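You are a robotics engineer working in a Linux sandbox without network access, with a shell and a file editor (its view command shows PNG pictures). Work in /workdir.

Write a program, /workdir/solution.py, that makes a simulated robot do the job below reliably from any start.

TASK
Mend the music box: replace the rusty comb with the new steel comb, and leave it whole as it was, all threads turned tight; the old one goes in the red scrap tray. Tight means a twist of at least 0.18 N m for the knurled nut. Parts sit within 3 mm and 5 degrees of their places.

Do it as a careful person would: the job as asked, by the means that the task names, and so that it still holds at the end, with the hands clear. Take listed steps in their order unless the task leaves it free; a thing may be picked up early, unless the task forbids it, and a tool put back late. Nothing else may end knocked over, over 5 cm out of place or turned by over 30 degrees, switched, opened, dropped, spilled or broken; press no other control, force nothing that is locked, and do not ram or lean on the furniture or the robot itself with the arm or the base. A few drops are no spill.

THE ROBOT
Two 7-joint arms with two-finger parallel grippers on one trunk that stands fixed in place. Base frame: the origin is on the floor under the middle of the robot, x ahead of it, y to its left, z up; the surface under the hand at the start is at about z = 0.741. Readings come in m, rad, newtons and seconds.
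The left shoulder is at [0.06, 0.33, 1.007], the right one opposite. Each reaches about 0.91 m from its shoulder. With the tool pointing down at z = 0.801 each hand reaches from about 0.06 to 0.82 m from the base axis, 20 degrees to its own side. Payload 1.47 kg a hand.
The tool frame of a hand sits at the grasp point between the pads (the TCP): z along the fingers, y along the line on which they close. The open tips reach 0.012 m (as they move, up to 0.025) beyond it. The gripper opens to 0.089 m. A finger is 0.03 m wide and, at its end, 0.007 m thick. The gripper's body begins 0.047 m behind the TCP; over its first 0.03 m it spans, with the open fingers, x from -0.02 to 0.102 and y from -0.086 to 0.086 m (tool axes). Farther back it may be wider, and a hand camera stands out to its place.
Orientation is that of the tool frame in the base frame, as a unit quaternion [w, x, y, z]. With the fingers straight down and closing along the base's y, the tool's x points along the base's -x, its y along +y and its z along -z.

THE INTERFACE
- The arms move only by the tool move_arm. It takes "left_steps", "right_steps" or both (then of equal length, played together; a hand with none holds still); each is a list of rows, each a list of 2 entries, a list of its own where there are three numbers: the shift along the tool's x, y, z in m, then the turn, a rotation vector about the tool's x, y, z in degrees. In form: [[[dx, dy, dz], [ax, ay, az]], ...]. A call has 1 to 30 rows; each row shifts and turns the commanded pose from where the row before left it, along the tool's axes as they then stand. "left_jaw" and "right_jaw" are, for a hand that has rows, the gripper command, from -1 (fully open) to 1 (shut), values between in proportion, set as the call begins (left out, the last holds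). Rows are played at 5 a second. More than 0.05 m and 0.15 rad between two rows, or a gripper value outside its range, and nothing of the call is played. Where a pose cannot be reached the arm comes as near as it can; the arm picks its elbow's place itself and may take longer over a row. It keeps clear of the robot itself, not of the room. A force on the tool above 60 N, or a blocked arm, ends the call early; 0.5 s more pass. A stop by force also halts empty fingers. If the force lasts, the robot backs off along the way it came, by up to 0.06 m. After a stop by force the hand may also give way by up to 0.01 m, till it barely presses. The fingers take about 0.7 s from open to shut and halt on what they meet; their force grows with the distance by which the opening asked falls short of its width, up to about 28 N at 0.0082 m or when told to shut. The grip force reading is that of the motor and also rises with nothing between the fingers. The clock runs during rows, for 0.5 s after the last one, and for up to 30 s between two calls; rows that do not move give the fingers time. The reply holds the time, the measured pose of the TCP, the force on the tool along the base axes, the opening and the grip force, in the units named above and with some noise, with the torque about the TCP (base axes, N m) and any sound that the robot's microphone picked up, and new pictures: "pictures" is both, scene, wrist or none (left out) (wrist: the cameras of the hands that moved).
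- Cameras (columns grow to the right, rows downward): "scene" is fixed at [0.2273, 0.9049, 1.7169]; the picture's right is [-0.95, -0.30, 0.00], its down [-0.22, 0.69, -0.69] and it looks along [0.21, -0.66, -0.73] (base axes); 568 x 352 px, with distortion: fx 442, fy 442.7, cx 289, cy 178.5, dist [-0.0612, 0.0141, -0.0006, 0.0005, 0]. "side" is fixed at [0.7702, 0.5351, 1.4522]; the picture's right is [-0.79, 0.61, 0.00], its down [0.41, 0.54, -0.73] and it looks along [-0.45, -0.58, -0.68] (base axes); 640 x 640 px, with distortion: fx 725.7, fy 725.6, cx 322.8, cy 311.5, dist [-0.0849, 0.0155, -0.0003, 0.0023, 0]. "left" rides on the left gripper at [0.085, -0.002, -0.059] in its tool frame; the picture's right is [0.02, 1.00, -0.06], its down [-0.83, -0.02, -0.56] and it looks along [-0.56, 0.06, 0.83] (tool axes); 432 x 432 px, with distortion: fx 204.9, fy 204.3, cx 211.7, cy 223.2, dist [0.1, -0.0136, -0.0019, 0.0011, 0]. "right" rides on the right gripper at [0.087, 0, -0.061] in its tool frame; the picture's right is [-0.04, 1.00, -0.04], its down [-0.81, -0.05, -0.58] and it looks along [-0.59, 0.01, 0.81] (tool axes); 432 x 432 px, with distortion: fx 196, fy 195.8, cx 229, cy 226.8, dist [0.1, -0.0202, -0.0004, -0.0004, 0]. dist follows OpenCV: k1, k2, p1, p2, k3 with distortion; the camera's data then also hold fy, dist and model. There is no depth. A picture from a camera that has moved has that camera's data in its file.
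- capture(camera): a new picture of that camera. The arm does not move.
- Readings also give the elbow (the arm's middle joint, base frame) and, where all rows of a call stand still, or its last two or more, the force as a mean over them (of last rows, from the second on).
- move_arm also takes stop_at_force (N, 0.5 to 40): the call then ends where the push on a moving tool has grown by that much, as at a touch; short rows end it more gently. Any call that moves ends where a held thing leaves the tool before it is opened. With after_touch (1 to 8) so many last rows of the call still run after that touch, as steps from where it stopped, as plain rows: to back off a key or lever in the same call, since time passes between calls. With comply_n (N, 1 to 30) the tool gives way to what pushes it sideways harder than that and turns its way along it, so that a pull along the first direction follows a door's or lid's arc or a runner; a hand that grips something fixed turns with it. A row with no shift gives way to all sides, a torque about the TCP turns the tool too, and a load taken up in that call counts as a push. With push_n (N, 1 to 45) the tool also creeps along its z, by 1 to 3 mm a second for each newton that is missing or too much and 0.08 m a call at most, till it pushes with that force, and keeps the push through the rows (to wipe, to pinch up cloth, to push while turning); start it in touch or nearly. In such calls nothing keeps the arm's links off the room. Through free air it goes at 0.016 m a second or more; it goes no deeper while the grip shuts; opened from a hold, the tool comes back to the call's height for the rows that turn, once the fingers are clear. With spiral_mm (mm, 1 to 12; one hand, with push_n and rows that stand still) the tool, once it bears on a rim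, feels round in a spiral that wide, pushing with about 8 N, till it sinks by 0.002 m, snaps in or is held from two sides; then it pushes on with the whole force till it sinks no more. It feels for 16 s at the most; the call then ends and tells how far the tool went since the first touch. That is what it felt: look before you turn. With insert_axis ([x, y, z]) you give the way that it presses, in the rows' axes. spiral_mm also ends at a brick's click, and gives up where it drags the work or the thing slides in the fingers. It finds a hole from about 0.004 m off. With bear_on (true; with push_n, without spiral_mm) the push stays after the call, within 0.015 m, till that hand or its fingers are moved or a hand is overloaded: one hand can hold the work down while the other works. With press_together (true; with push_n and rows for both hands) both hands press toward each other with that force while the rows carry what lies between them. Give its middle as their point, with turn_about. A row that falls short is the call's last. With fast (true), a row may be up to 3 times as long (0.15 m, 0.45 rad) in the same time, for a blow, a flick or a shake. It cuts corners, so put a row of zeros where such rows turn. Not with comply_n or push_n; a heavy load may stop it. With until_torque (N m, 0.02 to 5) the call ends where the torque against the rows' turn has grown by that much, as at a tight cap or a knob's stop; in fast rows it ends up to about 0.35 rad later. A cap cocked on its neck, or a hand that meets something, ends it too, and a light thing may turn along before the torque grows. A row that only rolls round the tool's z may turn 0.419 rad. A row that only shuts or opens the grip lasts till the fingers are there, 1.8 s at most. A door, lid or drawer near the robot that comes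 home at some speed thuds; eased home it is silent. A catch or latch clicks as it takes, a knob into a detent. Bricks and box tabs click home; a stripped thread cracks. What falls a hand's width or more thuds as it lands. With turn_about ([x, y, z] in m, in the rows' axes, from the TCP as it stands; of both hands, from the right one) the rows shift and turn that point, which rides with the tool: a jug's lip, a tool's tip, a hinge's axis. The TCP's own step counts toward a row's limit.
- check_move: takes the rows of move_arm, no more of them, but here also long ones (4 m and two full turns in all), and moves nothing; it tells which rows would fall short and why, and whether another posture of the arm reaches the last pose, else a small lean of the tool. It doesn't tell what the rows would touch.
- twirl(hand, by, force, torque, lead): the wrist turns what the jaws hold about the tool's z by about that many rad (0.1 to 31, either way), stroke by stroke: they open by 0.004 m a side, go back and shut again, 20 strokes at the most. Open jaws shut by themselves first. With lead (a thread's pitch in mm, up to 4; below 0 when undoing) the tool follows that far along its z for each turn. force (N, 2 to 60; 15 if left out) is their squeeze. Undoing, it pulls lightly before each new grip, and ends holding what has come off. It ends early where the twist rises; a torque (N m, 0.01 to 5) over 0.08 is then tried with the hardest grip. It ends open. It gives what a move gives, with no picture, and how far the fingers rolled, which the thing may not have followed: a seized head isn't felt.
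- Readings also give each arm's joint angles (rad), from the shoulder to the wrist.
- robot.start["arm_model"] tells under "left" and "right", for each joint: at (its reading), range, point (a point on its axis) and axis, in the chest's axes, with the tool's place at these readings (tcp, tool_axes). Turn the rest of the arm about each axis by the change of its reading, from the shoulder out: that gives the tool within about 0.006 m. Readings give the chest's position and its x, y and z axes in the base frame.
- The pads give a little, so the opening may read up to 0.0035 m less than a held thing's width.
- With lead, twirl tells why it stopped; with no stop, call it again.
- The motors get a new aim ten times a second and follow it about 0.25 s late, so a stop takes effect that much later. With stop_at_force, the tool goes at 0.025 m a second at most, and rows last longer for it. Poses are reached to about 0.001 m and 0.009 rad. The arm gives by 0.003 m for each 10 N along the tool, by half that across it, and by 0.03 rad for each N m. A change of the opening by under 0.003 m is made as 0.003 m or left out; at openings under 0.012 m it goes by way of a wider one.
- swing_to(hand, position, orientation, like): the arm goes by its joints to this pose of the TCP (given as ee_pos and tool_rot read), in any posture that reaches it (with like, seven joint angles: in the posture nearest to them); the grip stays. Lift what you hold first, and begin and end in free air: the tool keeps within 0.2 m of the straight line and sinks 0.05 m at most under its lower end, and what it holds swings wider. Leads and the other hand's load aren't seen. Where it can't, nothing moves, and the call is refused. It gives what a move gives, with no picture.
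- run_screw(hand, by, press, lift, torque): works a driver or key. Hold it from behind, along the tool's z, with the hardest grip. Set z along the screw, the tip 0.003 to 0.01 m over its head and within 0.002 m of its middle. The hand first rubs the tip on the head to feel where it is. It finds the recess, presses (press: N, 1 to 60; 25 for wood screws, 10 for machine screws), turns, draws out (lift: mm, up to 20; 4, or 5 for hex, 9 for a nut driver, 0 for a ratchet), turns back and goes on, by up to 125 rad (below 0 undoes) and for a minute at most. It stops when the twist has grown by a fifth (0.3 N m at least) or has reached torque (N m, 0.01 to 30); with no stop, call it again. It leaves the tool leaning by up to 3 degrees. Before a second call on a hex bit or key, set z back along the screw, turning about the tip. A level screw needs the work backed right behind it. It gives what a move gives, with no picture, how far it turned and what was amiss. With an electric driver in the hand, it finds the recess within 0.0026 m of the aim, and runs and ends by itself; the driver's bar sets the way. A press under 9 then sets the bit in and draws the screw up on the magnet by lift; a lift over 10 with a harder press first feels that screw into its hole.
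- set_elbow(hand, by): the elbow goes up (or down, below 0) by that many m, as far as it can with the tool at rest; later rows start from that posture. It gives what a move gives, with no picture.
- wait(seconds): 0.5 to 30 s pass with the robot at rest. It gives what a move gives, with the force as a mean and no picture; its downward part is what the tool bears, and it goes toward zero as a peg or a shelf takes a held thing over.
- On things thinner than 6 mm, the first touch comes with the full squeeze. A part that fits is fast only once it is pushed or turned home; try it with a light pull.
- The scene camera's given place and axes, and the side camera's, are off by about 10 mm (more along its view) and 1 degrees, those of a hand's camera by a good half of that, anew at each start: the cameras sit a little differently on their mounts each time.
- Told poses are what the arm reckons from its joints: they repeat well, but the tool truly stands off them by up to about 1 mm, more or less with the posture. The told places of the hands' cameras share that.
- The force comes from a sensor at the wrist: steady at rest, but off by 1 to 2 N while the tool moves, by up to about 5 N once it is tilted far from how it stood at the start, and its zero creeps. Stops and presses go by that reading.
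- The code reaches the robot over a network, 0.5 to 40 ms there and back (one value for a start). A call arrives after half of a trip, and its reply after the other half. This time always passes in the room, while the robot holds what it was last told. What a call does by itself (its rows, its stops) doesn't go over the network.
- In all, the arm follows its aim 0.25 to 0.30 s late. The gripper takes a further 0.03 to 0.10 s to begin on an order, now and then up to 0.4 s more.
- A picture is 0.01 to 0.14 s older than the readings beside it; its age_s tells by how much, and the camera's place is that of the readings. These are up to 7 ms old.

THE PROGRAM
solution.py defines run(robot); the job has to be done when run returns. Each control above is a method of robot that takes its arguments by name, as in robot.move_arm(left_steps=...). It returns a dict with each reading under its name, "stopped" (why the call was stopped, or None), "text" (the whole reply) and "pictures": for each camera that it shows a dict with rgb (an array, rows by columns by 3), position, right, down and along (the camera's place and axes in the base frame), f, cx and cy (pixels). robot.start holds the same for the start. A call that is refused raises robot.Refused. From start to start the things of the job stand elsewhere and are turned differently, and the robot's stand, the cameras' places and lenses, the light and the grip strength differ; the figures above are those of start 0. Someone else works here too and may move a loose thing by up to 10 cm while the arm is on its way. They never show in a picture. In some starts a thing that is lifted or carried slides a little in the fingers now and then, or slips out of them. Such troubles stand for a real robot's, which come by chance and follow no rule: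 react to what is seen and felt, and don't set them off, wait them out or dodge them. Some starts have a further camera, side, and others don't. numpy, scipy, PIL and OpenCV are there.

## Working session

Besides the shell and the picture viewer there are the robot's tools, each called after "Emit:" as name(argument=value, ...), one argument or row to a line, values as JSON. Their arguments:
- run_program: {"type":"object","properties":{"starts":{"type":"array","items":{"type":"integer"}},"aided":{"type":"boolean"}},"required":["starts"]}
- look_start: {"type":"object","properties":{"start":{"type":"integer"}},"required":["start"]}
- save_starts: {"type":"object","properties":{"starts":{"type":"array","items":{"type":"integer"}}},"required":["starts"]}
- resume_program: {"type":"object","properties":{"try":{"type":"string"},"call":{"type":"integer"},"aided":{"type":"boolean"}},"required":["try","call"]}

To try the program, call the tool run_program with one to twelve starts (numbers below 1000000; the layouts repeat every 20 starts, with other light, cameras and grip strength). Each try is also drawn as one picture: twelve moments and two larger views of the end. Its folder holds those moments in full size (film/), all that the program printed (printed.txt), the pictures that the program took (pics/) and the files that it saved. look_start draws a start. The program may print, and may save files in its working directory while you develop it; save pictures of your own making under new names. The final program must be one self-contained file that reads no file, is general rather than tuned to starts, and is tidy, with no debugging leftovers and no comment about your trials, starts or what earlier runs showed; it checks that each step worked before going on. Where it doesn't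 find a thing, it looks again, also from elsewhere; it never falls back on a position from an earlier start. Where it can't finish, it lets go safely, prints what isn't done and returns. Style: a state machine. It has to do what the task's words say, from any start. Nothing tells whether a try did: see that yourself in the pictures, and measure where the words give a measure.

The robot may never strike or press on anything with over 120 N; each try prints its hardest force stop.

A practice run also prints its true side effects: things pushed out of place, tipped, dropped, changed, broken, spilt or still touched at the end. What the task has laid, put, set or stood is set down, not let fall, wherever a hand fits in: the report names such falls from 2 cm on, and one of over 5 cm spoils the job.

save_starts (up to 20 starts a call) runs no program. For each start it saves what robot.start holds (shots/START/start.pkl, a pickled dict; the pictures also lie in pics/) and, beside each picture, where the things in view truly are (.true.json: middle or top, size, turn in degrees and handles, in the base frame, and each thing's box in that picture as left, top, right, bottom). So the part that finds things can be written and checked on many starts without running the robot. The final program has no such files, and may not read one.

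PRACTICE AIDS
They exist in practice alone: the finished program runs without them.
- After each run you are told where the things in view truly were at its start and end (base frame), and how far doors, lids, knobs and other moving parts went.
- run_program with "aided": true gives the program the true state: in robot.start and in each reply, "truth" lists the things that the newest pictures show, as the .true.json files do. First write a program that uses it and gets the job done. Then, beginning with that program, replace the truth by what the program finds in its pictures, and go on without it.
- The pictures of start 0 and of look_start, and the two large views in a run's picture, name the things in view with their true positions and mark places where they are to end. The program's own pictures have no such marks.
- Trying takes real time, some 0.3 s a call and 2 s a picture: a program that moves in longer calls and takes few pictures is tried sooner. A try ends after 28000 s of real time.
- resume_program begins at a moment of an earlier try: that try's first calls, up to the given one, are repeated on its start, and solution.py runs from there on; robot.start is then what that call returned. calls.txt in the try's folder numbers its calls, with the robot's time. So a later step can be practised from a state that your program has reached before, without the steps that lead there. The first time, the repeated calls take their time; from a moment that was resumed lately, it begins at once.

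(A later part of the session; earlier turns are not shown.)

```bash
cd /workdir && sed -n 1,420p src/e_job.py
```

```text
# ---------------------------------------------------------------- the workshop

class Workshop:
    """What is known of the bench, and the moves that keep clear of it."""

    ROUND_TRIP = ((20, 0.19, 0.02), (90, 0.2, 0), (90, 0.145, 0.02), (150, 0.16, 0.03), (210, 0.2, 0.02),
                  (270, 0.18, 0.01))

    def __init__(self, robot):
        self.arms = [Arm(robot, "left"), Arm(robot, "right")]
        self.box = self.scale = self.tray = self.bench = None
        self.parts = []
        self.held = None
        self.grip = None

    @property
    def table(self):
        return self.box.p[2]

    @property
    def held_pose(self):
        return self.arm.tool @ self.grip.inverse()

    def other(self, arm):
        return self.arms[arm is self.arms[0]]

    def place_box(self, box):
        self.box = box
        for part in self.parts:
            if part.on_studs:
                part.pose = box @ part.seat

    def solids(self, without=None):
        parts = [(part.pose, part.solid) for part in self.parts
                 if part.pose is not None and part not in (without, self.held)]
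        return [(self.box, BOX_SOLID * self.scale), (self.tray.pose, self.tray.solid)] + parts

    def obstacles(self, without=None):
        return np.concatenate([pose(skin(solid)) for pose, solid in self.solids(without)] + [self.bench.leaflet])

    def sunk(self, points, without, depth=0.004):
        """Which points lie that deep in the table or in a thing."""
        inside = points[..., 2] < self.table - depth / 2
        for pose, solid in self.solids(without):
            core = grown(solid[np.ptp(solid, axis=1).min(1) > 2 * depth], -depth)
            if len(core):
                inside |= gap(pose, core, points) == 0
        return inside

    def load(self, view):
        """The held part, as a solid that hides things in a view."""
        return [(view.tool @ self.grip.inverse(), grown(self.held.solid, 0.004))] if self.held else []

    def clearance(self, pose, solid, points):
        """How far a solid stays from the points; nothing if it dips into the table."""
        if pose(corners(solid))[..., 2].min() < self.table - 0.0015:
            return 0.0
        near = points[norm(points[:, :2] - pose.p[:2]) < (0.15 if pose.R[2, 2] ** 2 > 0.95 else 0.33)]
        return gap(pose, solid, near).min(initial=1.0)

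    def lowest(self, aim, outer, points, margin):
        """The lowest height for the tool at which its blocks, given by their corners, stay clear."""
        level = Pose.level([aim[0], aim[1], 0], aim[3])
        outer = level.inside(tool_pose(np.r_[aim[:2], 0, aim[3:]])(outer))
        low, high = outer.min(1) - margin, outer.max(1) + margin
        points = level.inside(points[norm(points[:, :2] - aim[:2]) < np.abs(outer[..., :2]).max() * 1.5 + margin])
        under = ((points[:, None, :2] > low[:, :2]) & (points[:, None, :2] < high[:, :2])).all(-1)
        return (np.where(under, points[:, None, 2], 0).max(0, initial=self.table) - low[:, 2]).max()

    def floor(self, aims, opening=None):
        """The lowest safe height of the tool at each aim."""
        outer, margin = corners(hand_solid(max(self.arm.opening, opening or 0))), 0.02
        if self.held:
            outer, margin = np.r_[outer, self.grip.inside(corners(self.held.solid))], 0.009
        points = self.obstacles()
        return np.array([self.lowest(aim, outer, points, margin) for aim in aims])

    def way(self, aims, opening=None):
        """A path through the aims that rises over what is in the way; with a part it keeps low."""
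        legs = []
        for start, goal in zip([self.arm.aim, *aims], aims):
            change = goal - start
            leg = np.linspace(start, goal, int(max(norm(change[:2]) / 0.012, np.abs(change[3:]).sum() / 0.1)) + 2)
            height = np.maximum(leg[:, 2].min() if self.held else leg[:, 2],
                                maximum_filter1d(self.floor(leg, opening), 3))
            leg[:, 2] = np.minimum(np.maximum.accumulate(height), np.maximum.accumulate(height[::-1])[::-1])
            legs.append(leg)
        return np.concatenate(legs)

    def travel(self, *aims, opening=None):
        path = self.way(aims, opening)
        if path[0, 2] > self.arm.aim[2] + 0.004:
            self.arm.follow(path[:1], step=0.012)
        self.arm.glide([*path[1:], aims[-1]], 0.012 if self.held else 0.02, opening)

    def withdraw(self, arm):
        """Takes an empty hand back along its fingers and up, out of the work."""
        back = drawn_back(arm.aim, 0.05)
        with suppress(Setback):
            arm.glide([back, raised(back, max(self.table + 0.16 - back[2], 0))], 0.01)

    def rest(self, arm):
        goal = arm.upright([0.3, 0.42 * arm.sign, self.table + 0.3], 0.9 * arm.sign)
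        if norm(arm.aim[:3] - goal[:3]) > 0.02:
            working, held = self.arm, self.held
            self.arm, self.held = arm, None
            try:
                self.withdraw(arm)
                self.travel(goal)
                arm.unwind()
            finally:
                self.arm, self.held = working, held

    def use(self, arm):
        """Makes an arm the working one, with its camera calibrated and the other out of the way."""
        self.rest(self.other(arm))
        if arm.wound:
            self.rest(arm)
        self.arm = arm
        if not arm.calibrated:
            self.measure_box()

    def nearest_arm(self, point):
        return min(self.arms, key=lambda arm: norm((point - arm.shoulder)[:2]) - 0.12 * (arm is self.arm))

    def look_down(self, point, height, yaw=None, ahead=0.05):
        """A view from above a point; ahead puts the tool beyond it, and so the camera over it."""
        arm = self.arm
        yaw = arm.upright(point, arm.aim[3] if yaw is None else yaw)[3]
        goal = arm.upright(point + UP * height + ahead * heading(yaw), yaw)
        for _ in range(20):
            if arm.reaches(goal):
                break
            outward = goal[:3] - arm.shoulder
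            step = unit(outward * [1, 1, 0]) * (0.015 if norm(outward[:2]) < 0.4 else -0.015)
            goal = arm.upright(goal[:3] + step, yaw)
        goal[2] = max(goal[2], *self.floor([goal], 0.089))
        self.travel(goal, opening=None if self.held else 0.089)
        return arm.look()

    def spot_box(self, attempt, first):
        """Finds the box roughly, from high up; gives the view, or None."""
        middle = self.box((BOX_MIDDLE * self.scale, 0, 0))
        view = self.look_down(middle, 0.26 + 0.02 * attempt, self.box.yaw + self.arm.sign * (0.4 + 0.8 * attempt), 0)
        box, scale, score = find_box([view], middle, 0.28)
        if score < 0.45:
            return None
        if np.cos(box.yaw - self.box.yaw) < 0:
            box = half_turned(box, scale)
        if first:
            self.scale = scale
        self.place_box(box @ Pose((BOX_MIDDLE * (scale - self.scale), 0, 0)))
        return view

    def measure_box(self, first=False, moved=False):
        """Measures the box from all round and gives the views; an uncalibrated camera is calibrated on it."""
        arm = self.arm
        for attempt in range(5):
            if (first or moved or attempt) and not self.spot_box(attempt, first):
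                continue
            order = 1 if arm.twist(arm.aim) < np.pi else -1
            views = [self.look_down(self.box.p, height, self.box.yaw + arm.sign * np.radians(angle), ahead)
                     for angle, height, ahead in self.ROUND_TRIP[::order]][::order]
            for box in (self.box, half_turned(self.box, self.scale))[:1 + first]:
                box, scale, edges, bores = calibrate(views, box, self.scale, first, not arm.calibrated, self.load)
                if edges > 0.55 and (bores > 0.6 or not first):
                    self.scale, arm.calibrated = scale, True
                    self.place_box(box)
                    return views
        raise GiveUp("the music box can't be made out")

    def check_box(self, view):
        fit = Fit([view], plate_shape(self.scale), self.box, [0.005, 0.005, 0, 0, 0, 0.03], (0.005, 0.002),
                  box_cover(self.box, self.scale) + self.load(view))
        along, across = np.abs((fit.pose.p - self.box.p) @ view.tool.R[:, :2])
        if fit.edges < 0.45 or along > 0.0035 or across > 0.002 or abs(wrap(fit.pose.yaw - self.box.yaw)) > 0.018:
            self.measure_box(moved=fit.edges < 0.45)
            raise Setback("the box has been moved")

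    def touch(self, point, yaw):
        """Feels with shut fingers for a level face at about a point; gives how much higher it is."""
        arm = self.arm
        aim = arm.upright(point + UP * FINGER_TIP, yaw)
        self.travel(raised(aim, 0.045), opening=0.012)
        self.check_box(arm.look())
        if not arm.feel(raised(aim, 0.012), 4, 0.004):
            arm.feel(raised(aim, -0.015), 3, 0.001)
        arm.pause(2)
        rise = arm.tool.p[2] - aim[2]
        arm.glide([raised(aim, 0.05)], 0.01)
        return rise

    def measure_tray(self):
        for attempt in range(4):
            view = self.look_down(self.tray.pose.p, 0.16 + 0.03 * attempt, self.arm.sign * 0.8 * attempt, 0.03)
            solids = [(self.box, BOX_SOLID * self.scale)] + self.load(view)
            tray, score = find_tray([view], self.tray.pose.p * [1, 1, 0] + UP * self.table, 0.25, solids)
            if score < 0.4:
                continue
            moved = norm(tray.pose.p - self.tray.pose.p) > 0.035
            self.tray = tray
            if tray.refit([view], solids) > 0.55 and not moved:
                return view
        raise GiveUp("the scrap tray can't be made out")

    # ---- finding a part

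    def spot_steel_comb(self, views):
        grid = level_grid(np.array([0.48, 0, self.table + 0.006]), (0.28, 0.6), 0.002)
        outline = scaled(rectangle(-0.025, 0.025, -0.055, 0.055, 0), self.scale)
        solids = [(pose, grown(solid, 0.005)) for pose, solid in self.solids()]
        best = search(views, [outline], grid, np.radians(np.arange(-90, 90, 4)), greyness, solids,
                      self.bench.at(self.bench.inset, grid) > 0.02)
        return peaks(best, grid, 1, 0.05)[0][1].shifted(-UP * 0.006)

    def spot_level(self, part, view, centre):
        """The best fit of a part that lies level on the table round a centre, or None."""
        shape, solids = part.shape, self.solids(part)
        outline = np.concatenate([shape.outline] + [circle(*hole, shape.bore, 12) for hole in shape.holes])
        yaws = [0] if part.round else part.pose.yaw + np.radians(np.arange(-90, 90, 3))
        grid = level_grid(centre + UP * part.height, 0.19, 0.0012)
        free = np.all([gap(pose, solid, grid) > 0.004 for pose, solid in solids[2:]], 0)
        best = search([view], [outline[outline[:, 0] < part.width]], grid, yaws, None, solids, free)
        fits = [Fit([view], shape, pose @ Pose.level(-UP * part.height, flip), part.slack(0.003, 0.001),
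                    (0.003, 0.0015), solids)
                for _, pose, _ in peaks(best, grid, 5, 0.02) for flip in (0, np.pi)[:1 + part.toothed]]
        fits = [fit for fit in fits if part.borne_out(fit) and part.looks_right(view, fit.pose)]
        return max(fits, key=lambda fit: fit.edges + 0.5 * fit.holes, default=None)

    def hunt(self, part, changes, centre, half):
        """The part's pose, whatever it is, as the changes show it round the centre; none floats in the air."""
        def sunk(points):
            return self.sunk(points, part)

        hints = [pose.shifted(UP * by) for pose in (part.pose, self.box @ part.seat)
                 for by in np.arange(-0.05, 0.04, 0.002)]
        hints = [hint for hint in hints if norm((hint.p - centre)[:2]) < half]
        hunt = Hunt(part.body, changes, changed_places(changes, centre, half, sunk), hints, sunk)
        points = part.points(hunt.pose)
        drop = min(points[:, 2].min() - self.table, *(gap(*thing, points).min() for thing in self.solids(part)))
        if drop > 0.006 or part.round and sunk(hunt.pose([part.body.middle])).any():
            hunt.cover = hunt.edges = 0
        if hunt.pose.tilt > np.pi / 2 and not (part.round or part.toothed):
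            hunt.pose = hunt.pose @ Pose(UP * part.height, turn([0, np.pi, 0]))
        return hunt

    def oddities(self, view, part):
        """What a view shows on the table besides the known things."""
        solids = self.solids(part)
        change = Change(view, self.table, solids, bench=self.bench)
        for pose, solid in solids:
            change.ignore(pose, solid)
        return change

    def inspect(self, part, point, changes=()):
        """Looks closely at a place from three sides; gives True if the part is there, lying any way."""
        arm = self.arm
        centre = point * [1, 1, 0] + UP * self.table
        aim = np.r_[centre, 0, 0, 0]
        twists = sorted((1.2, np.pi, 2 * np.pi - 1.2), reverse=bool(arm.twist(arm.aim) > np.pi))
        views = [self.look_down(point, 0.1, arm.twisted(aim, twist)[3], 0.015) for twist in twists]
        close = [self.oddities(view, part) for view in views]
        hunt = self.hunt(part, [*close, *close, *changes], centre, 0.07)
        if not part.shows_in(hunt, views):
            return False
        sinking = part.points(hunt.pose)[:, 2].min() - self.table
        part.pose, part.sure = hunt.pose.shifted(-UP * sinking * (sinking < 0.003)), True
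        return True

    def spot_on_stud(self, part, views):
        """The best fit of a nut that sits on its stud, or None."""
        fits = [Fit(views, part.shape, (self.box @ part.seat).shifted(UP * rise), part.slack(0.0005, 0.002),
                    (0.003, 0.0015), self.solids(part)) for rise in (0, 0.005)]
        fits = [fit for fit in fits if part.borne_out(fit)]
        return max(fits, key=lambda fit: fit.edges, default=None)


# ---------------------------------------------------------------- the plans

ASIDE, TRAY, STUDS = "aside", "into the tray", "onto the studs"


class Planner(Workshop):
    """Chooses grips, places and routes for the step at hand."""

    def __init__(self, robot):
        super().__init__(robot)
        self.steps = []

    @property
    def part(self):
        return self.steps[0][0]

    @property
    def place(self):
        return self.steps[0][1]

    def choose_grip(self, pose):
        """The best arm, grip and opening to take the part from a pose, or None."""
        part, best = self.part, (np.inf, None)
        points = self.obstacles(part)
        for grip, spare in product(part.grips, (0.014, 0.007)):
            tool = pose @ grip.pose
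            cost = grip.cost + 0.1 * (spare < 0.01) + 5 * (np.pi - tool.tilt) ** 2
            if cost > best[0] or np.pi - tool.tilt > 0.85:
                continue
            room = self.clearance(tool, hand_solid(grip.width + spare), points)
            for arm in self.arms if room > 0.001 else ():
                aim = arm.aim_at(tool)
                if not arm.reaches(aim):
                    continue
                total = cost + 60 * max(0.008 - room, 0) + 0.3 * (arm is not self.arm)
                total += 0.03 * abs(arm.twist(aim) - 2.2) + 3 * max(-0.1 - arm.sign * aim[1], 0)
                if self.place != ASIDE and grip.upright:
                    goal = self.final_pose(arm, grip.pose)
                    total += 1.5 if goal is None else 0.02 * abs(arm.aim_at(goal @ grip.pose)[3] - aim[3])
                if total < best[0]:
                    best = (total, (arm, grip, grip.width + spare))
        return best[1]

    def hover(self, aim, opening):
        """The aim from which the fingers go straight to a grip."""
        aims = np.array([drawn_back(aim, back) for back in np.arange(0.045, 0.13, 0.005)])
        return next(iter(aims[aims[:, 2] > self.floor(aims, opening) - 0.008]), aims[-1])

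    def final_pose(self, arm, grip):
        """Where the part ends this step if it is held so, or None if the arm can't get it there."""
        part = self.part
        if self.place == TRAY:
            poses = [self.tray.pose @ Pose.level(UP * TRAY_FLOOR, flip) @ Pose((0.006 - part.body.middle[0], 0, 0))
                     for flip in (0, np.pi)]
        elif norm(grip.p[:2]) > 0.004 or grip.R[2, 2] > -0.998:
            return None
        elif part.round:
            yaws = self.box.yaw + arm.sign * np.pi / 2 - grip.yaw + np.array([0, 0.5, -0.5])
            poses = [Pose.level(self.box(part.seat.p), yaw) for yaw in yaws]
        else:
            poses = [self.box @ part.seat]
        return next((pose for pose in poses if arm.reaches(arm.aim_at(pose @ grip))), None)

    def parking_pose(self):
        """A free place nearby for the held part, from which it can be taken straight to its end."""
        part, arm, bench, points = self.held, self.arm, self.bench, self.obstacles()
        size = norm(part.solid[..., :2]).max()
        spots = bench.grid[::3, ::3] * [1, 1, 0] + UP * self.table
        spots = spots[(bench.room[::3, ::3] > size + 0.015) & (bench.inset[::3, ::3] > size + 0.035)]
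        costs = norm(spots - self.held_pose.p) + 1.5 * np.maximum(0.16 - bench.at(bench.inset, spots), 0)
        costs += 1.5 * np.maximum(self.box.inside(spots)[:, 0] - 0.08, 0) + np.maximum(-arm.sign * spots[:, 1], 0)
        costs += 3 * np.maximum(0.24 - norm(spots - self.box.p), 0) * (self.place == ASIDE)
        plain = [grip.pose for grip in part.grips if grip.cost == 0]
        hand, fallback = hand_solid(part.width + 0.016), None
        for spot in spots[np.argsort(costs)]:
            if norm((points - spot)[:, :2]).min() < 0.045:
                continue
            poses = [Pose.level(spot, self.held_pose.yaw + by) for by in np.radians(range(0, 360, 15))]
            for pose in sorted(poses, key=lambda pose: norm(arm.aim_at(pose @ self.grip)[3:] - arm.aim[3:])):
                aim = arm.aim_at(pose @ self.grip)
                under_hand = np.linspace(aim, drawn_back(aim, 0.3), 8)
                if (not arm.reaches(aim, 0.2) or bench.at(bench.room, under_hand).min() < 0.02
                        or self.clearance(pose, part.solid, points) < 0.035
                        or self.clearance(pose @ self.grip, hand, points) < 0.015):
                    continue
                fallback = fallback or pose
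                if self.place == ASIDE or any(
                        other.reaches(other.aim_at(pose @ grip)) and self.final_pose(other, grip)
                        and self.clearance(pose @ grip, hand, points) > 0.01
                        for other in self.arms for grip in plain):
                    return pose
        if fallback is None:
            raise GiveUp(f"there is no room for the {part.name}")
        return fallback

    def low_route(self, goal):
        """The aims by which the held part gets to a goal with the least of its way high up."""
        arm, bench = self.arm, self.bench
        low = self.table + self.grip.p[2] + 0.01
        chains = [[arm.aim], [goal]]
        for side in (1, -1):
            corner, end = (self.box(np.array([x, side * 0.21, 0]) * self.scale) for x in (0.17, 0))
            chains += [chain for chain in ([end], [corner, end], [end, corner])
                       if bench.at(bench.inset, chain).min() > 0.07]
        routes = [[np.r_[spot[:2], low, end[3:]] for spot in chain] for chain in chains for end in (arm.aim, goal)]
        routes = [[goal]] + [route + [goal] for route in routes if all(arm.reaches(aim) for aim in route)]
        return min(routes, key=lambda route: (self.way(route)[:, 2] - low + 0.01).sum())

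    def meeting(self, taker):
        """Where the working hand offers its part so that the other can take it from above, and that grip."""
        part, giver, points = self.held, self.arm, self.obstacles()
        fingers = self.grip(skin(hand_solid(giver.opening + 0.01), 0.004))
        outer, best = corners(hand_solid(0.06)), (np.inf, None)
        for grip in part.grips:
            if (not grip.upright or grip.cost > best[0]
                    or gap(grip.pose, hand_solid(grip.width + 0.007), fingers).min() < 0.003):
                continue
            apart = (self.grip.R[:, 2] - grip.pose.R[:, 2]) * giver.sign
            across = Rotation.align_vectors([[0, -1, 0]], [apart])[0].as_matrix()
            for roll in np.radians(range(0, 360, 30)):
                pose = Pose([0.42, 0, self.table + 0.18], turn([0, roll, 0]) @ across)
                aims = [(arm, arm.aim_at(pose @ hold)) for arm, hold in ((giver, self.grip), (taker, grip.pose))]
                cost = grip.cost + sum(0.05 * (arm.twist(aim) - np.pi) ** 2 + 0.3 * norm(aim[4:]) for arm, aim in aims)
                if cost < best[0] and all(arm.reaches(aim) and norm(aim[4:]) < 1.7
                                          and self.lowest(aim, outer, points, 0.015) < aim[2] for arm, aim in aims):
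                    best = (cost, (pose, grip))
        if best[1] is None:
            raise GiveUp(f"the {part.name} can't be turned over")
        return best[1]

    def pusher(self, yaw, length):
        """The aim from which shut fingers push the part so far along a heading, or None if they find no room."""
        part, arm = self.part, self.arm
        points, outer = self.obstacles(part), corners(hand_solid(0))
        line = Pose.level(part.middle * [1, 1, 0], yaw)
        own = line.inside(part.points())
        for offset, quarter in product((0, 0.004, -0.004, 0.008, -0.008, 0.012, -0.012), (1, 3, 0, 2)):
            wide, thick = (0.015, 0.008) if quarter % 2 else (0.008, 0.015)
            ahead = own[np.abs(own[:, 1] - offset) < wide]
            tail = ahead[ahead[:, 0] < ahead[:, 0].min(initial=0) + 0.008]
```

```bash
cd /workdir && sed -n 420,941p src/e_job.py
```

```text
            tail = ahead[ahead[:, 0] < ahead[:, 0].min(initial=0) + 0.008]
            if not len(tail):
                continue
            start = line((tail[:, 0].min() - thick - 0.004, offset, part.middle[2] + FINGER_TIP))
            aim = arm.aim_at(Pose.level(start, yaw + quarter * np.pi / 2) @ Pose(R=DOWN))
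            if not arm.reaches(aim):
                continue
            path = np.linspace(aim, aim + np.r_[heading(yaw) * length, 0, 0, 0], int(length / 0.016) + 2)
            aim[2] = max(self.lowest(stage, outer, points, 0.002) for stage in path)
            if aim[2] - FINGER_TIP < tail[:, 2].max() - 0.004:
                return aim
        return None

    def push_plan(self):
        """The shortest push after which the part can be gripped: where the fingers start and end."""
        part = self.part
        own = part.points()
        wedged = self.sunk(own, part, 0.002).sum() + 3
        yaws = (self.box if part.round else part.pose).yaw + np.radians(range(0, 360, 45))
        for length in np.arange(0.03, 0.18, 0.01):
            yaws = [yaw for yaw in yaws if self.sunk(own + heading(yaw) * length, part, 0.002).sum() <= wedged]
            for yaw in yaws:
                free = self.choose_grip(part.pose.shifted(heading(yaw) * (length - 0.02)))
                aim = self.pusher(yaw, length) if free else None
                if aim is not None:
                    return aim, aim + np.r_[heading(yaw) * length, 0, 0, 0]
        raise GiveUp(f"the {part.name} can't be reached")


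# ---------------------------------------------------------------- the job

TORQUE, LEAD = 0.24, 1.1
THREAD = 0.008


class Job(Planner):
    """The state machine. Each state is a method that gives the name of the next one."""

    def __init__(self, robot):
        super().__init__(robot)
        self.setbacks = 0
        self.fitter = self.overview = self.reference = self.origin = None
        self.choice = self.opening = self.goal = None
        self.regrip = False

    def run(self, state="survey"):
        while state != "done":
            try:
                state = getattr(self, state)()
            except (Setback, self.arm.robot.Refused) as setback:
                print(f"{state}: {setback}")
                self.setbacks += 1
                state = "recover" if self.setbacks < 15 else "give_up" if self.setbacks < 18 else "done"
            except GiveUp as reason:
                print(reason)
                self.setbacks = 15
                state = "give_up"

    # ---- finding the things

    def survey(self):
        for x, y, z in ((0.38, 0.2, 1.1), (0.46, 0.17, 1.15), (0.32, 0.26, 1.15)):
            for arm in self.arms:
                arm.follow([arm.upright([x, y * arm.sign, z], 0)], opening=0.089)
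            views = [arm.look() for arm in self.arms]
            centre = np.array([0.45, 0, TABLE_GUESS])
            self.box, self.scale, box_score = find_box(views, centre, (0.3, 0.5))
            self.tray, tray_score = find_tray(views, centre, (0.3, 0.6), [(self.box, BOX_SOLID * self.scale)])
            if box_score > 0.45 and tray_score > 0.42:
                self.tray.refit(views)
                self.bench = Bench(views, self.table, self.solids())
                self.overview = views
                return "calibrate"
        raise GiveUp("the music box or the scrap tray isn't in sight")

    def calibrate(self):
        self.arm = self.fitter = self.nearest_arm(self.box.p)
        self.rest(self.other(self.arm))
        self.measure_box(first=True)
        scale = self.scale
        nuts = [make_nut("left nut", scale, STUD_Y), make_nut("right nut", scale, -STUD_Y)]
        bar, old, new = make_bar(scale), make_comb("rusty comb", "rust", scale), make_comb("steel comb", "steel", scale)
        self.parts = [*nuts, bar, old, new]
        for part in (*nuts, bar, old):
            part.on_studs = True
        self.place_box(self.box)
        rise = self.touch(self.box((0, 0, NUT_SEAT * scale)), self.box.yaw + self.arm.sign * np.pi / 2)
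        if abs(rise) > 0.012:
            self.arm.calibrated = False
            raise Setback("the fingers didn't feel what the camera saw")
        self.arm.mount[:3] += self.arm.look().told.R.T @ UP * rise
        self.place_box(self.box.shifted(UP * rise))
        self.tray.pose.p[2] = self.table
        self.bench = Bench(self.overview, self.table, self.solids())
        new.pose, new.sure = self.spot_steel_comb(self.overview), False
        self.steps = [(nuts[0], ASIDE), (nuts[1], ASIDE), (bar, ASIDE), (old, TRAY),
                      (new, STUDS), (bar, STUDS), (nuts[0], STUDS), (nuts[1], STUDS)]
        return "begin_step"

    def begin_step(self):
        self.setbacks = 0
        if not self.steps:
            return "finish"
        print(f"{self.part.name} {self.place}")
        return "prepare"

    def prepare(self):
        """Measures the box afresh; its pictures will also show by their change where a part has fallen."""
        self.use(self.fitter)
        self.reference, self.origin = self.measure_box(), self.part.pose
        if self.place == TRAY:
            self.use(self.nearest_arm(self.tray.pose.p))
            self.measure_tray()
        return "locate" if self.part.sure else "search_table"

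    def end_step(self):
        self.steps.pop(0)
        return "begin_step"

    def search_box(self):
        """Looks for a fallen part by what has changed on and round the box."""
        part, origin = self.part, self.origin
        self.use(self.fitter)
        views = self.measure_box()
        changes = [Change(view, self.table + PLATE_TOP, self.solids(part), earlier)
                   for view, earlier in zip(views, self.reference)]
        gone = np.mean([change.scores(part.body, origin([part.body.middle]), origin.R[None])[0] for change in changes])
        fit = part.round and self.spot_on_stud(part, views)
        if fit or gone < -0.1 and not part.round:
            part.pose, part.sure = fit.pose if fit else origin, True
            return "found"
        for change in changes:
            change.ignore(origin, part.solid)
        hunt = self.hunt(part, changes, self.box.p, 0.35)
        for point in [hunt.pose(part.body.middle)] * bool(hunt.edges > 0.03) + [part.middle]:
            self.use(self.nearest_arm(point))
            if self.inspect(part, point, changes):
                return "found"
        return "search_table"

    def search_table(self):
        """Looks for the part round where it was last, then farther out."""
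        part = self.part
        last = part.middle * [1, 1, 0] + UP * self.table
        for dx, dy, height in ((0, 0, 0.17), (0, 0, 0.22), (-0.1, 0, 0.2), (0, 0.15, 0.2), (0, -0.15, 0.2),
                               (0.12, 0, 0.2), (0, 0.3, 0.2), (0, -0.3, 0.2)):
            centre = last + [dx, dy, 0]
            self.use(self.nearest_arm(centre))
            view = self.look_down(centre, height, self.arm.aim[3] + (height > 0.21))
            fit = self.spot_level(part, view, centre)
            if fit and not part.fallen:
                part.pose, part.sure, part.on_studs = fit.pose, True, False
                return "prepare"
            lead = fit or self.hunt(part, [self.oddities(view, part)], centre, 0.14)
            if (fit or lead.cover > 0.2 and part.shows_in(lead, [view])) and self.inspect(part, lead.pose(part.body.middle)):
                return "found"
        part.fallen = True
        self.setbacks += 4
        raise Setback(f"the {part.name} isn't in sight")

    def found(self):
        """Decides what to do with a part that has turned up."""
        part = self.part
        offset = (self.box @ part.seat).inside(part.pose.p)
        level = part.pose.tilt < 0.05
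        part.on_studs = level and norm(offset[:2]) < 0.004 and offset[2] < 0.01
        part.fallen = not part.on_studs and not (level and part.pose.p[2] < self.table + 0.002)
        if self.place == TRAY and self.tray.holds(part):
            return "end_step"
        if self.place == ASIDE and not part.fallen and self.clearance(part.pose, part.solid, self.obstacles(part)) > 0.025:
            return "end_step"
        return "locate"

    def locate(self):
        """Chooses a grip, and looks closely on the way to it."""
        part = self.part
        plan = self.choose_grip(part.pose)
        if plan is None:
            return "push"
        arm, self.choice, self.opening = plan
        if not self.choice.upright and not self.other(arm).calibrated:
            self.use(self.other(arm))
        self.use(arm)
        aim = arm.aim_at(part.pose @ self.choice.pose)
        views = [] if part.on_studs or part.fallen else [self.look_down(part.pose.p, 0.14, aim[3])]
        self.travel(self.hover(aim, self.opening), opening=self.opening)
        if part.on_studs:
            self.check_box(arm.look())
        elif not part.fallen:
            fit = Fit([*views, arm.look()], part.shape, part.pose, part.slack(0.005, 0.002), (0.004, 0.002, 0.0015),
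                      self.solids(part))
            if not part.borne_out(fit) or fit.holes < 0.55:
                part.sure = False
                raise Setback(f"the {part.name} isn't where it was")
            part.pose = fit.pose
        return "grasp"

    def push(self):
        """Slides a part that lies where the fingers can't get round it."""
        part = self.part
        self.use(self.nearest_arm(part.middle))
        start, end = self.push_plan()
        self.travel(self.hover(start, 0), opening=0)
        part.sure, part.fallen = False, True
        if self.arm.feel(start, 3, 0.003):
            self.arm.follow([raised(self.arm.aim, 0.002)])
        self.arm.feel(np.r_[end[:2], self.arm.aim[2:]], 8, 0.003)
        raise Setback(f"the {part.name} had to be slid clear")

    # ---- taking a part

    def holding(self, arm, grip):
        return abs(arm.opening - grip.width) < 0.0045

    def measure_grip(self):
        """Updates where the part sits in the fingers; gives False if it isn't seen there."""
        part, view = self.held, self.arm.look()
        pose = self.held_pose
        slack = [0.0005, 0.0005, 0.005, 0, 0, 0] if part.round else [0.005, 0.005, 0.005, 0, 0, 0.02]
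        fit = Fit([view], part.shape, pose, slack, (0.007, 0.003, 0.0015))
        if fit.holes < 0.45:
            return False
        if norm((fit.pose.p - pose.p)[:2]) < 0.0015:
            slack[:2] = 0.0003, 0.0003
            fit = Fit([view], part.shape, Pose([*pose.p[:2], fit.pose.p[2]], fit.pose.R), slack, (0.002, 0.0015))
        self.grip = fit.pose.inverse() @ view.tool
        return True

    def grasp(self):
        part, arm = self.part, self.arm
        aim = arm.aim_at(part.pose @ self.choice.pose)
        arm.settle(self.hover(aim, self.opening))
        part.sure = False
        if arm.feel(aim, 5, 0.004):
            if norm(arm.aim[:3] - aim[:3]) > 0.0025:
                raise Setback(f"the fingers met something on the way to the {part.name}")
            arm.follow([raised(arm.aim, 0.001)])
        if part.round and part.on_studs:
            return "unscrew"
        arm.pause(4, opening=0)
        if not self.holding(arm, self.choice):
            raise Setback(f"the {part.name} isn't between the fingers")
        self.held, self.regrip = part, part.fallen
        self.grip = self.choice.pose if part.fallen else part.pose.inverse() @ arm.tool
        if not (part.on_studs or part.fallen or self.measure_grip()):
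            self.held = None
            raise Setback(f"the {part.name} doesn't sit right in the fingers")
        return "lift"

    def unscrew(self):
        """Undoes the nut till a light pull lifts it; the fingers follow it up only so far that they keep their hold."""
        nut, arm = self.part, self.arm
        lowest = (self.box @ nut.seat).p[2] + nut.grip_height + FINGER_TIP
        rolled = self.loosen()
        for _ in range(12):
            height = np.clip(arm.aim[2], lowest - 0.001, lowest + 0.004)
            if height != arm.aim[2]:
                arm.follow([raised(arm.aim, height - arm.aim[2])], step=0.002)
            rolled += arm.twirl(-11 if rolled < 20 else -5, lead=-LEAD)
            if "nothing" in arm.stopped:
                break
            if "come off" in arm.stopped or (arm.stopped or rolled > 25) and self.comes_up():
                self.held, self.grip, self.regrip = nut, self.choice.pose, False
                return "lift"
        raise Setback(f"the {nut.name} didn't come off")

    def loosen(self):
        """Turns the nut with the hardest grip, ever more briskly, till it runs lightly; gives the last turn."""
        arm = self.arm
        for attempt in range(8):
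            start = arm.aim
            end = arm.twisted(start, np.clip(arm.twist(start) + 2 * arm.sign, 0.4, 2 * np.pi - 0.4))
            arm.pause(4, opening=0)
            arm.roll(end[3], 0.4 if attempt else 0.14)
            light = abs(arm.read("ft_torque")[2]) < 0.07 and end[3] - start[3] > 1
            arm.pause(4, opening=self.opening)
            if light:
                break
            arm.roll(end[3] - 2 - 0.1 * attempt)
        return end[3] - start[3]

    def comes_up(self):
        arm = self.arm
        seated = arm.aim
        arm.pause(4, opening=0)
        resting = arm.force()
        if not arm.feel(raised(seated, 0.006), 7, 0.001) and resting[2] - arm.force()[2] < 3.5:
            return True
        arm.follow([seated], step=0.002)
        arm.pause(3, opening=self.opening)
        return False

    def lift(self):
        part, arm = self.part, self.arm
        start = arm.aim
        top = raised(start, max(self.floor([start])[0] + 0.003 - start[2], 0.012))
        for _ in range(5):
            if not arm.feel(top, 12, 0.003):
                part.on_studs = part.tight = False
                return "carry"
            top[:2] += self.ease(np.zeros(3))
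        arm.feel(np.r_[arm.aim[:2], start[2:]], 15)
        self.held = None
        raise Setback(f"the {part.name} sticks")

    def ease(self, resting):
        """Gives way to the sideways force on the tool; gives the shift."""
        shift = np.clip((self.arm.force() - resting)[:2] * 0.0003, -0.001, 0.001)
        self.arm.follow([self.arm.aim + np.r_[shift, 0, 0, 0, 0]])
        return shift

    def hand_over(self):
        """Passes a part that lay on its side or back to the other hand, which takes it from above."""
        part, giver, taker = self.part, self.arm, self.other(self.arm)
        pose, grip = self.meeting(taker)
        offer = giver.aim_at(pose @ self.grip)
        self.travel(np.r_[giver.aim[:2], offer[2], giver.aim[3:]])
        self.travel(offer)
        pose, views = self.held_pose, []
        for back in (0.1, 0.04):
            taker.glide([drawn_back(taker.aim_at(pose @ grip.pose), back)], opening=grip.width + 0.014)
            views.append(taker.look())
        fit = Fit(views, part.shape, pose, [0.002] * 3 + [0.02] * 3, (0.005, 0.003, 0.0015),
                  [(giver.tool, hand_solid(giver.opening + 0.002))])
        if not part.borne_out(fit):
            raise Setback(f"the {part.name} isn't seen in the other hand")
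        aim = taker.aim_at(fit.pose @ grip.pose)
        taker.settle(drawn_back(aim, 0.025))
        taker.feel(aim, 4)
        taker.pause(4, opening=0)
        if not self.holding(taker, grip):
            raise Setback(f"the other hand didn't get the {part.name}")
        self.arm, self.choice, self.grip = taker, grip, grip.pose
        giver.pause(3, opening=giver.opening + 0.01)
        self.rest(giver)
        self.travel(taker.upright(aim[:3], aim[3]))
        return "carry"

    # ---- bringing it to its place

    def carry(self):
        part, arm = self.part, self.arm
        if not self.choice.upright:
            return "hand_over"
        seen = not self.regrip and self.measure_grip()
        self.goal = None
        if self.place == STUDS and seen or self.place == TRAY and not (self.regrip and arm.wound):
            self.goal = self.final_pose(arm, self.grip)
        if self.goal is None:
            self.goal, state, height = self.parking_pose(), "set_aside", 0.016
        elif self.place == TRAY:
            state, height = "scrap", TRAY_RIM + 0.009
        else:
            state, height = "put_on", STUD_TIP * self.scale - part.seat.p[2] + 0.011
        aim = raised(arm.aim_at(self.goal @ self.grip), height)
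        if state == "put_on":
            aim[:3] -= heading(aim[3]) * (0.03 + heading(aim[3]) @ (aim[:3] - self.box.p))
        self.travel(*self.low_route(aim))
        return state

    def set_down(self):
        """Lowers the part to the goal till it touches, and lets go."""
        part, arm = self.held, self.arm
        self.measure_grip()
        above, aim = arm.aim, arm.aim_at(self.goal @ self.grip)
        touched = arm.feel(raised(aim, -0.008), 3, 0.0015)
        if not touched or arm.tool.p[2] > aim[2] + 0.01:
            arm.follow([above], step=0.005)
            self.bench.room[norm((self.bench.grid - self.goal.p)[..., :2]) < 0.04] = 0
            raise Setback(f"the {part.name} found no level place")
        part.pose = Pose([*self.held_pose.p[:2], self.goal.p[2]], self.goal.R)
        self.let_go()

    def let_go(self):
        arm = self.arm
        arm.pause(3, opening=self.choice.width + 0.01)
        self.held = None
        arm.glide([raised(arm.aim, 0.05)], 0.008)

    def lies_there(self, part, view):
        fit = Fit([view], part.shape, part.pose, part.slack(0.003, 0), (0.004, 0.002), self.solids(part))
        part.sure = part.borne_out(fit)
        part.fallen = not part.sure
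        if part.sure:
            part.pose = fit.pose
        return part.sure

    def set_aside(self):
        self.set_down()
        if not self.lies_there(self.part, self.arm.look()):
            raise Setback(f"the {self.part.name} doesn't lie as it was put")
        if self.place != ASIDE:
            raise Setback(f"the {self.part.name} has to be gripped afresh")
        return "end_step"

    def scrap(self):
        part, view = self.part, self.arm.look()
        rim = Fit([view], self.tray.shape, self.tray.pose, [0.003, 0.003, 0, 0, 0, 0.03], (0.004, 0.002),
                  [(self.box, BOX_SOLID * self.scale)] + self.load(view))
        if rim.edges < 0.45 or norm(rim.pose.p - self.tray.pose.p) > 0.004:
            self.measure_tray()
            raise Setback("the tray has been moved")
        self.set_down()
        self.lies_there(part, self.arm.look())
        if not self.lies_there(part, self.measure_tray()) or not self.tray.holds(part):
            raise Setback(f"the {part.name} isn't in the tray")
        return "end_step"

    def put_on(self):
        """Threads the part onto the studs, feeling for them if it lands on their tips."""
        part, arm = self.part, self.arm
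        self.check_box(arm.look())
        self.regrip = True
        tips = STUD_TIP * self.scale - part.seat.p[2]
        arm.glide([raised(arm.aim_at(self.goal @ self.grip), tips + 0.011)], 0.012)
        if not self.measure_grip():
            raise Setback(f"the {part.name} doesn't sit right in the fingers")
        home = arm.aim_at(self.goal @ self.grip)
        arm.settle(raised(home, tips + 0.004))
        resting, height = arm.force(), np.inf
        for _ in range(6):
            arm.feel(np.r_[arm.aim[:2], home[2] - 0.004, home[3:]], 6, 0.0015)
            if arm.tool.p[2] - home[2] > tips - 0.0045:
                self.measure_grip()
            before, height = height, self.held_pose.p[2] - self.goal.p[2]
            if height < (tips - 0.0045 if part.round else 0.008 if height > before - 0.0005 else 0.0025):
                part.on_studs, part.sure, part.pose = True, True, self.box @ part.seat
                self.ease(resting)
                if part.round:
                    return "tighten"
                self.let_go()
                return "check_seat"
            if height > tips - 0.0045 and not self.grope(resting):
                break
            self.ease(resting)
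        arm.follow([np.r_[arm.aim[:2], home[2] + tips + 0.014, home[3:]]], step=0.003)
        raise Setback(f"the {part.name} won't go onto the studs")

    def grope(self, resting):
        """Slides the part round on the studs' tips under a light push; gives True once it sinks."""
        arm = self.arm
        pressed, level = raised(arm.aim, -0.0025), arm.tool.p[2]
        for radius, count in ((0, 1), (0.0012, 6), (0.0024, 10)):
            for offset in circle(0, 0, 0, radius, count)[:, :3]:
                arm.follow([pressed + np.r_[offset, 0, 0, 0]], step=0.001)
                if arm.force()[2] - resting[2] < 2.5 and arm.tool.p[2] < level - 0.0012:
                    return True
        return False

    def tighten(self):
        """Runs the nut down till it takes the torque, with the fingertips clear of the bar."""
        nut, arm = self.part, self.arm
        x, y, _ = self.held_pose.p
        arm.pause(3, opening=nut.width + 0.01)
        self.held = None
        on_bar = nut.pose.p[2] + FINGER_TIP
        rolled, verdict = 0, ""
        while rolled < 55 and not verdict:
            left = max(THREAD * self.scale - rolled * LEAD / (2000 * np.pi), 0)
            if not rolled or arm.aim[2] < on_bar + nut.grip_height + left - 0.002:
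                arm.settle(np.r_[x, y, on_bar + nut.grip_height + left, arm.aim[3], 0, 0])
            rolled += 0.5 + arm.twirl(14, lead=LEAD if left else 0.1, torque=TORQUE)
            verdict = arm.stopped if arm.aim[2] > on_bar + 0.001 else ""
        slipped = re.search(r"slip, at about ([\d.]+)", verdict)
        nut.tight = "rose to the torque" in verdict or bool(slipped and float(slipped[1]) > 0.21)
        arm.glide([raised(arm.aim, 0.04)], 0.008)
        return "check_seat"

    def check_seat(self):
        """Feels whether the part is all the way down; a cocked nut takes the torque too, but stands proud."""
        part = self.part
        rise = self.touch(part.pose((0, 0, part.height)), self.box.yaw + self.arm.sign * np.pi / 2)
        if abs(rise) > 0.0025 or part.round and not part.tight:
            part.tight, part.sure = False, part.round and -0.0025 < rise < 0.01
            raise Setback(f"the {part.name} isn't fast on its seat")
        return "end_step"

    # ---- trouble, and the end

    def recover(self):
        arm, idle = self.arm, self.other(self.arm)
        idle.pause(3, opening=min(idle.opening + 0.01, 0.089))
        self.rest(idle)
        arm.pause(2)
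        if self.held and self.holding(arm, self.choice):
            self.regrip |= arm.wound
            return "carry"
        if self.held:
            lost, self.held = self.held, None
            lost.pose, lost.sure, lost.on_studs, lost.fallen = self.held_pose, False, False, True
        else:
            arm.pause(3, opening=max(arm.opening, min(arm.opening + 0.008, self.opening or 0)))
        self.withdraw(arm)
        if self.setbacks > 2:
            self.rest(arm)
        if not self.steps:
            return "survey"
        if self.part.tight:
            return "check_seat"
        if self.part.sure:
            return "prepare"
        return "search_box" if self.part.fallen or self.part.on_studs else "search_table"

    def finish(self):
        for arm in self.arms:
            self.rest(arm)
        print("The music box is mended.")
        return "done"

    def give_up(self):
        print("Not done:", ", ".join(f"{part.name} {place}" for part, place in self.steps) or "the whole job")
        if self.held:
            self.travel(self.arm.upright(self.arm.aim[:3] + UP * 0.02, self.arm.aim[3]))
            self.arm.feel(np.r_[self.arm.aim[:2], self.table + FINGER_TIP, self.arm.aim[3:]], 3, 0.003)
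            self.let_go()
        for arm in self.arms if self.bench else ():
            self.rest(arm)
        return "done"


def run(robot):
    Job(robot).run()
```

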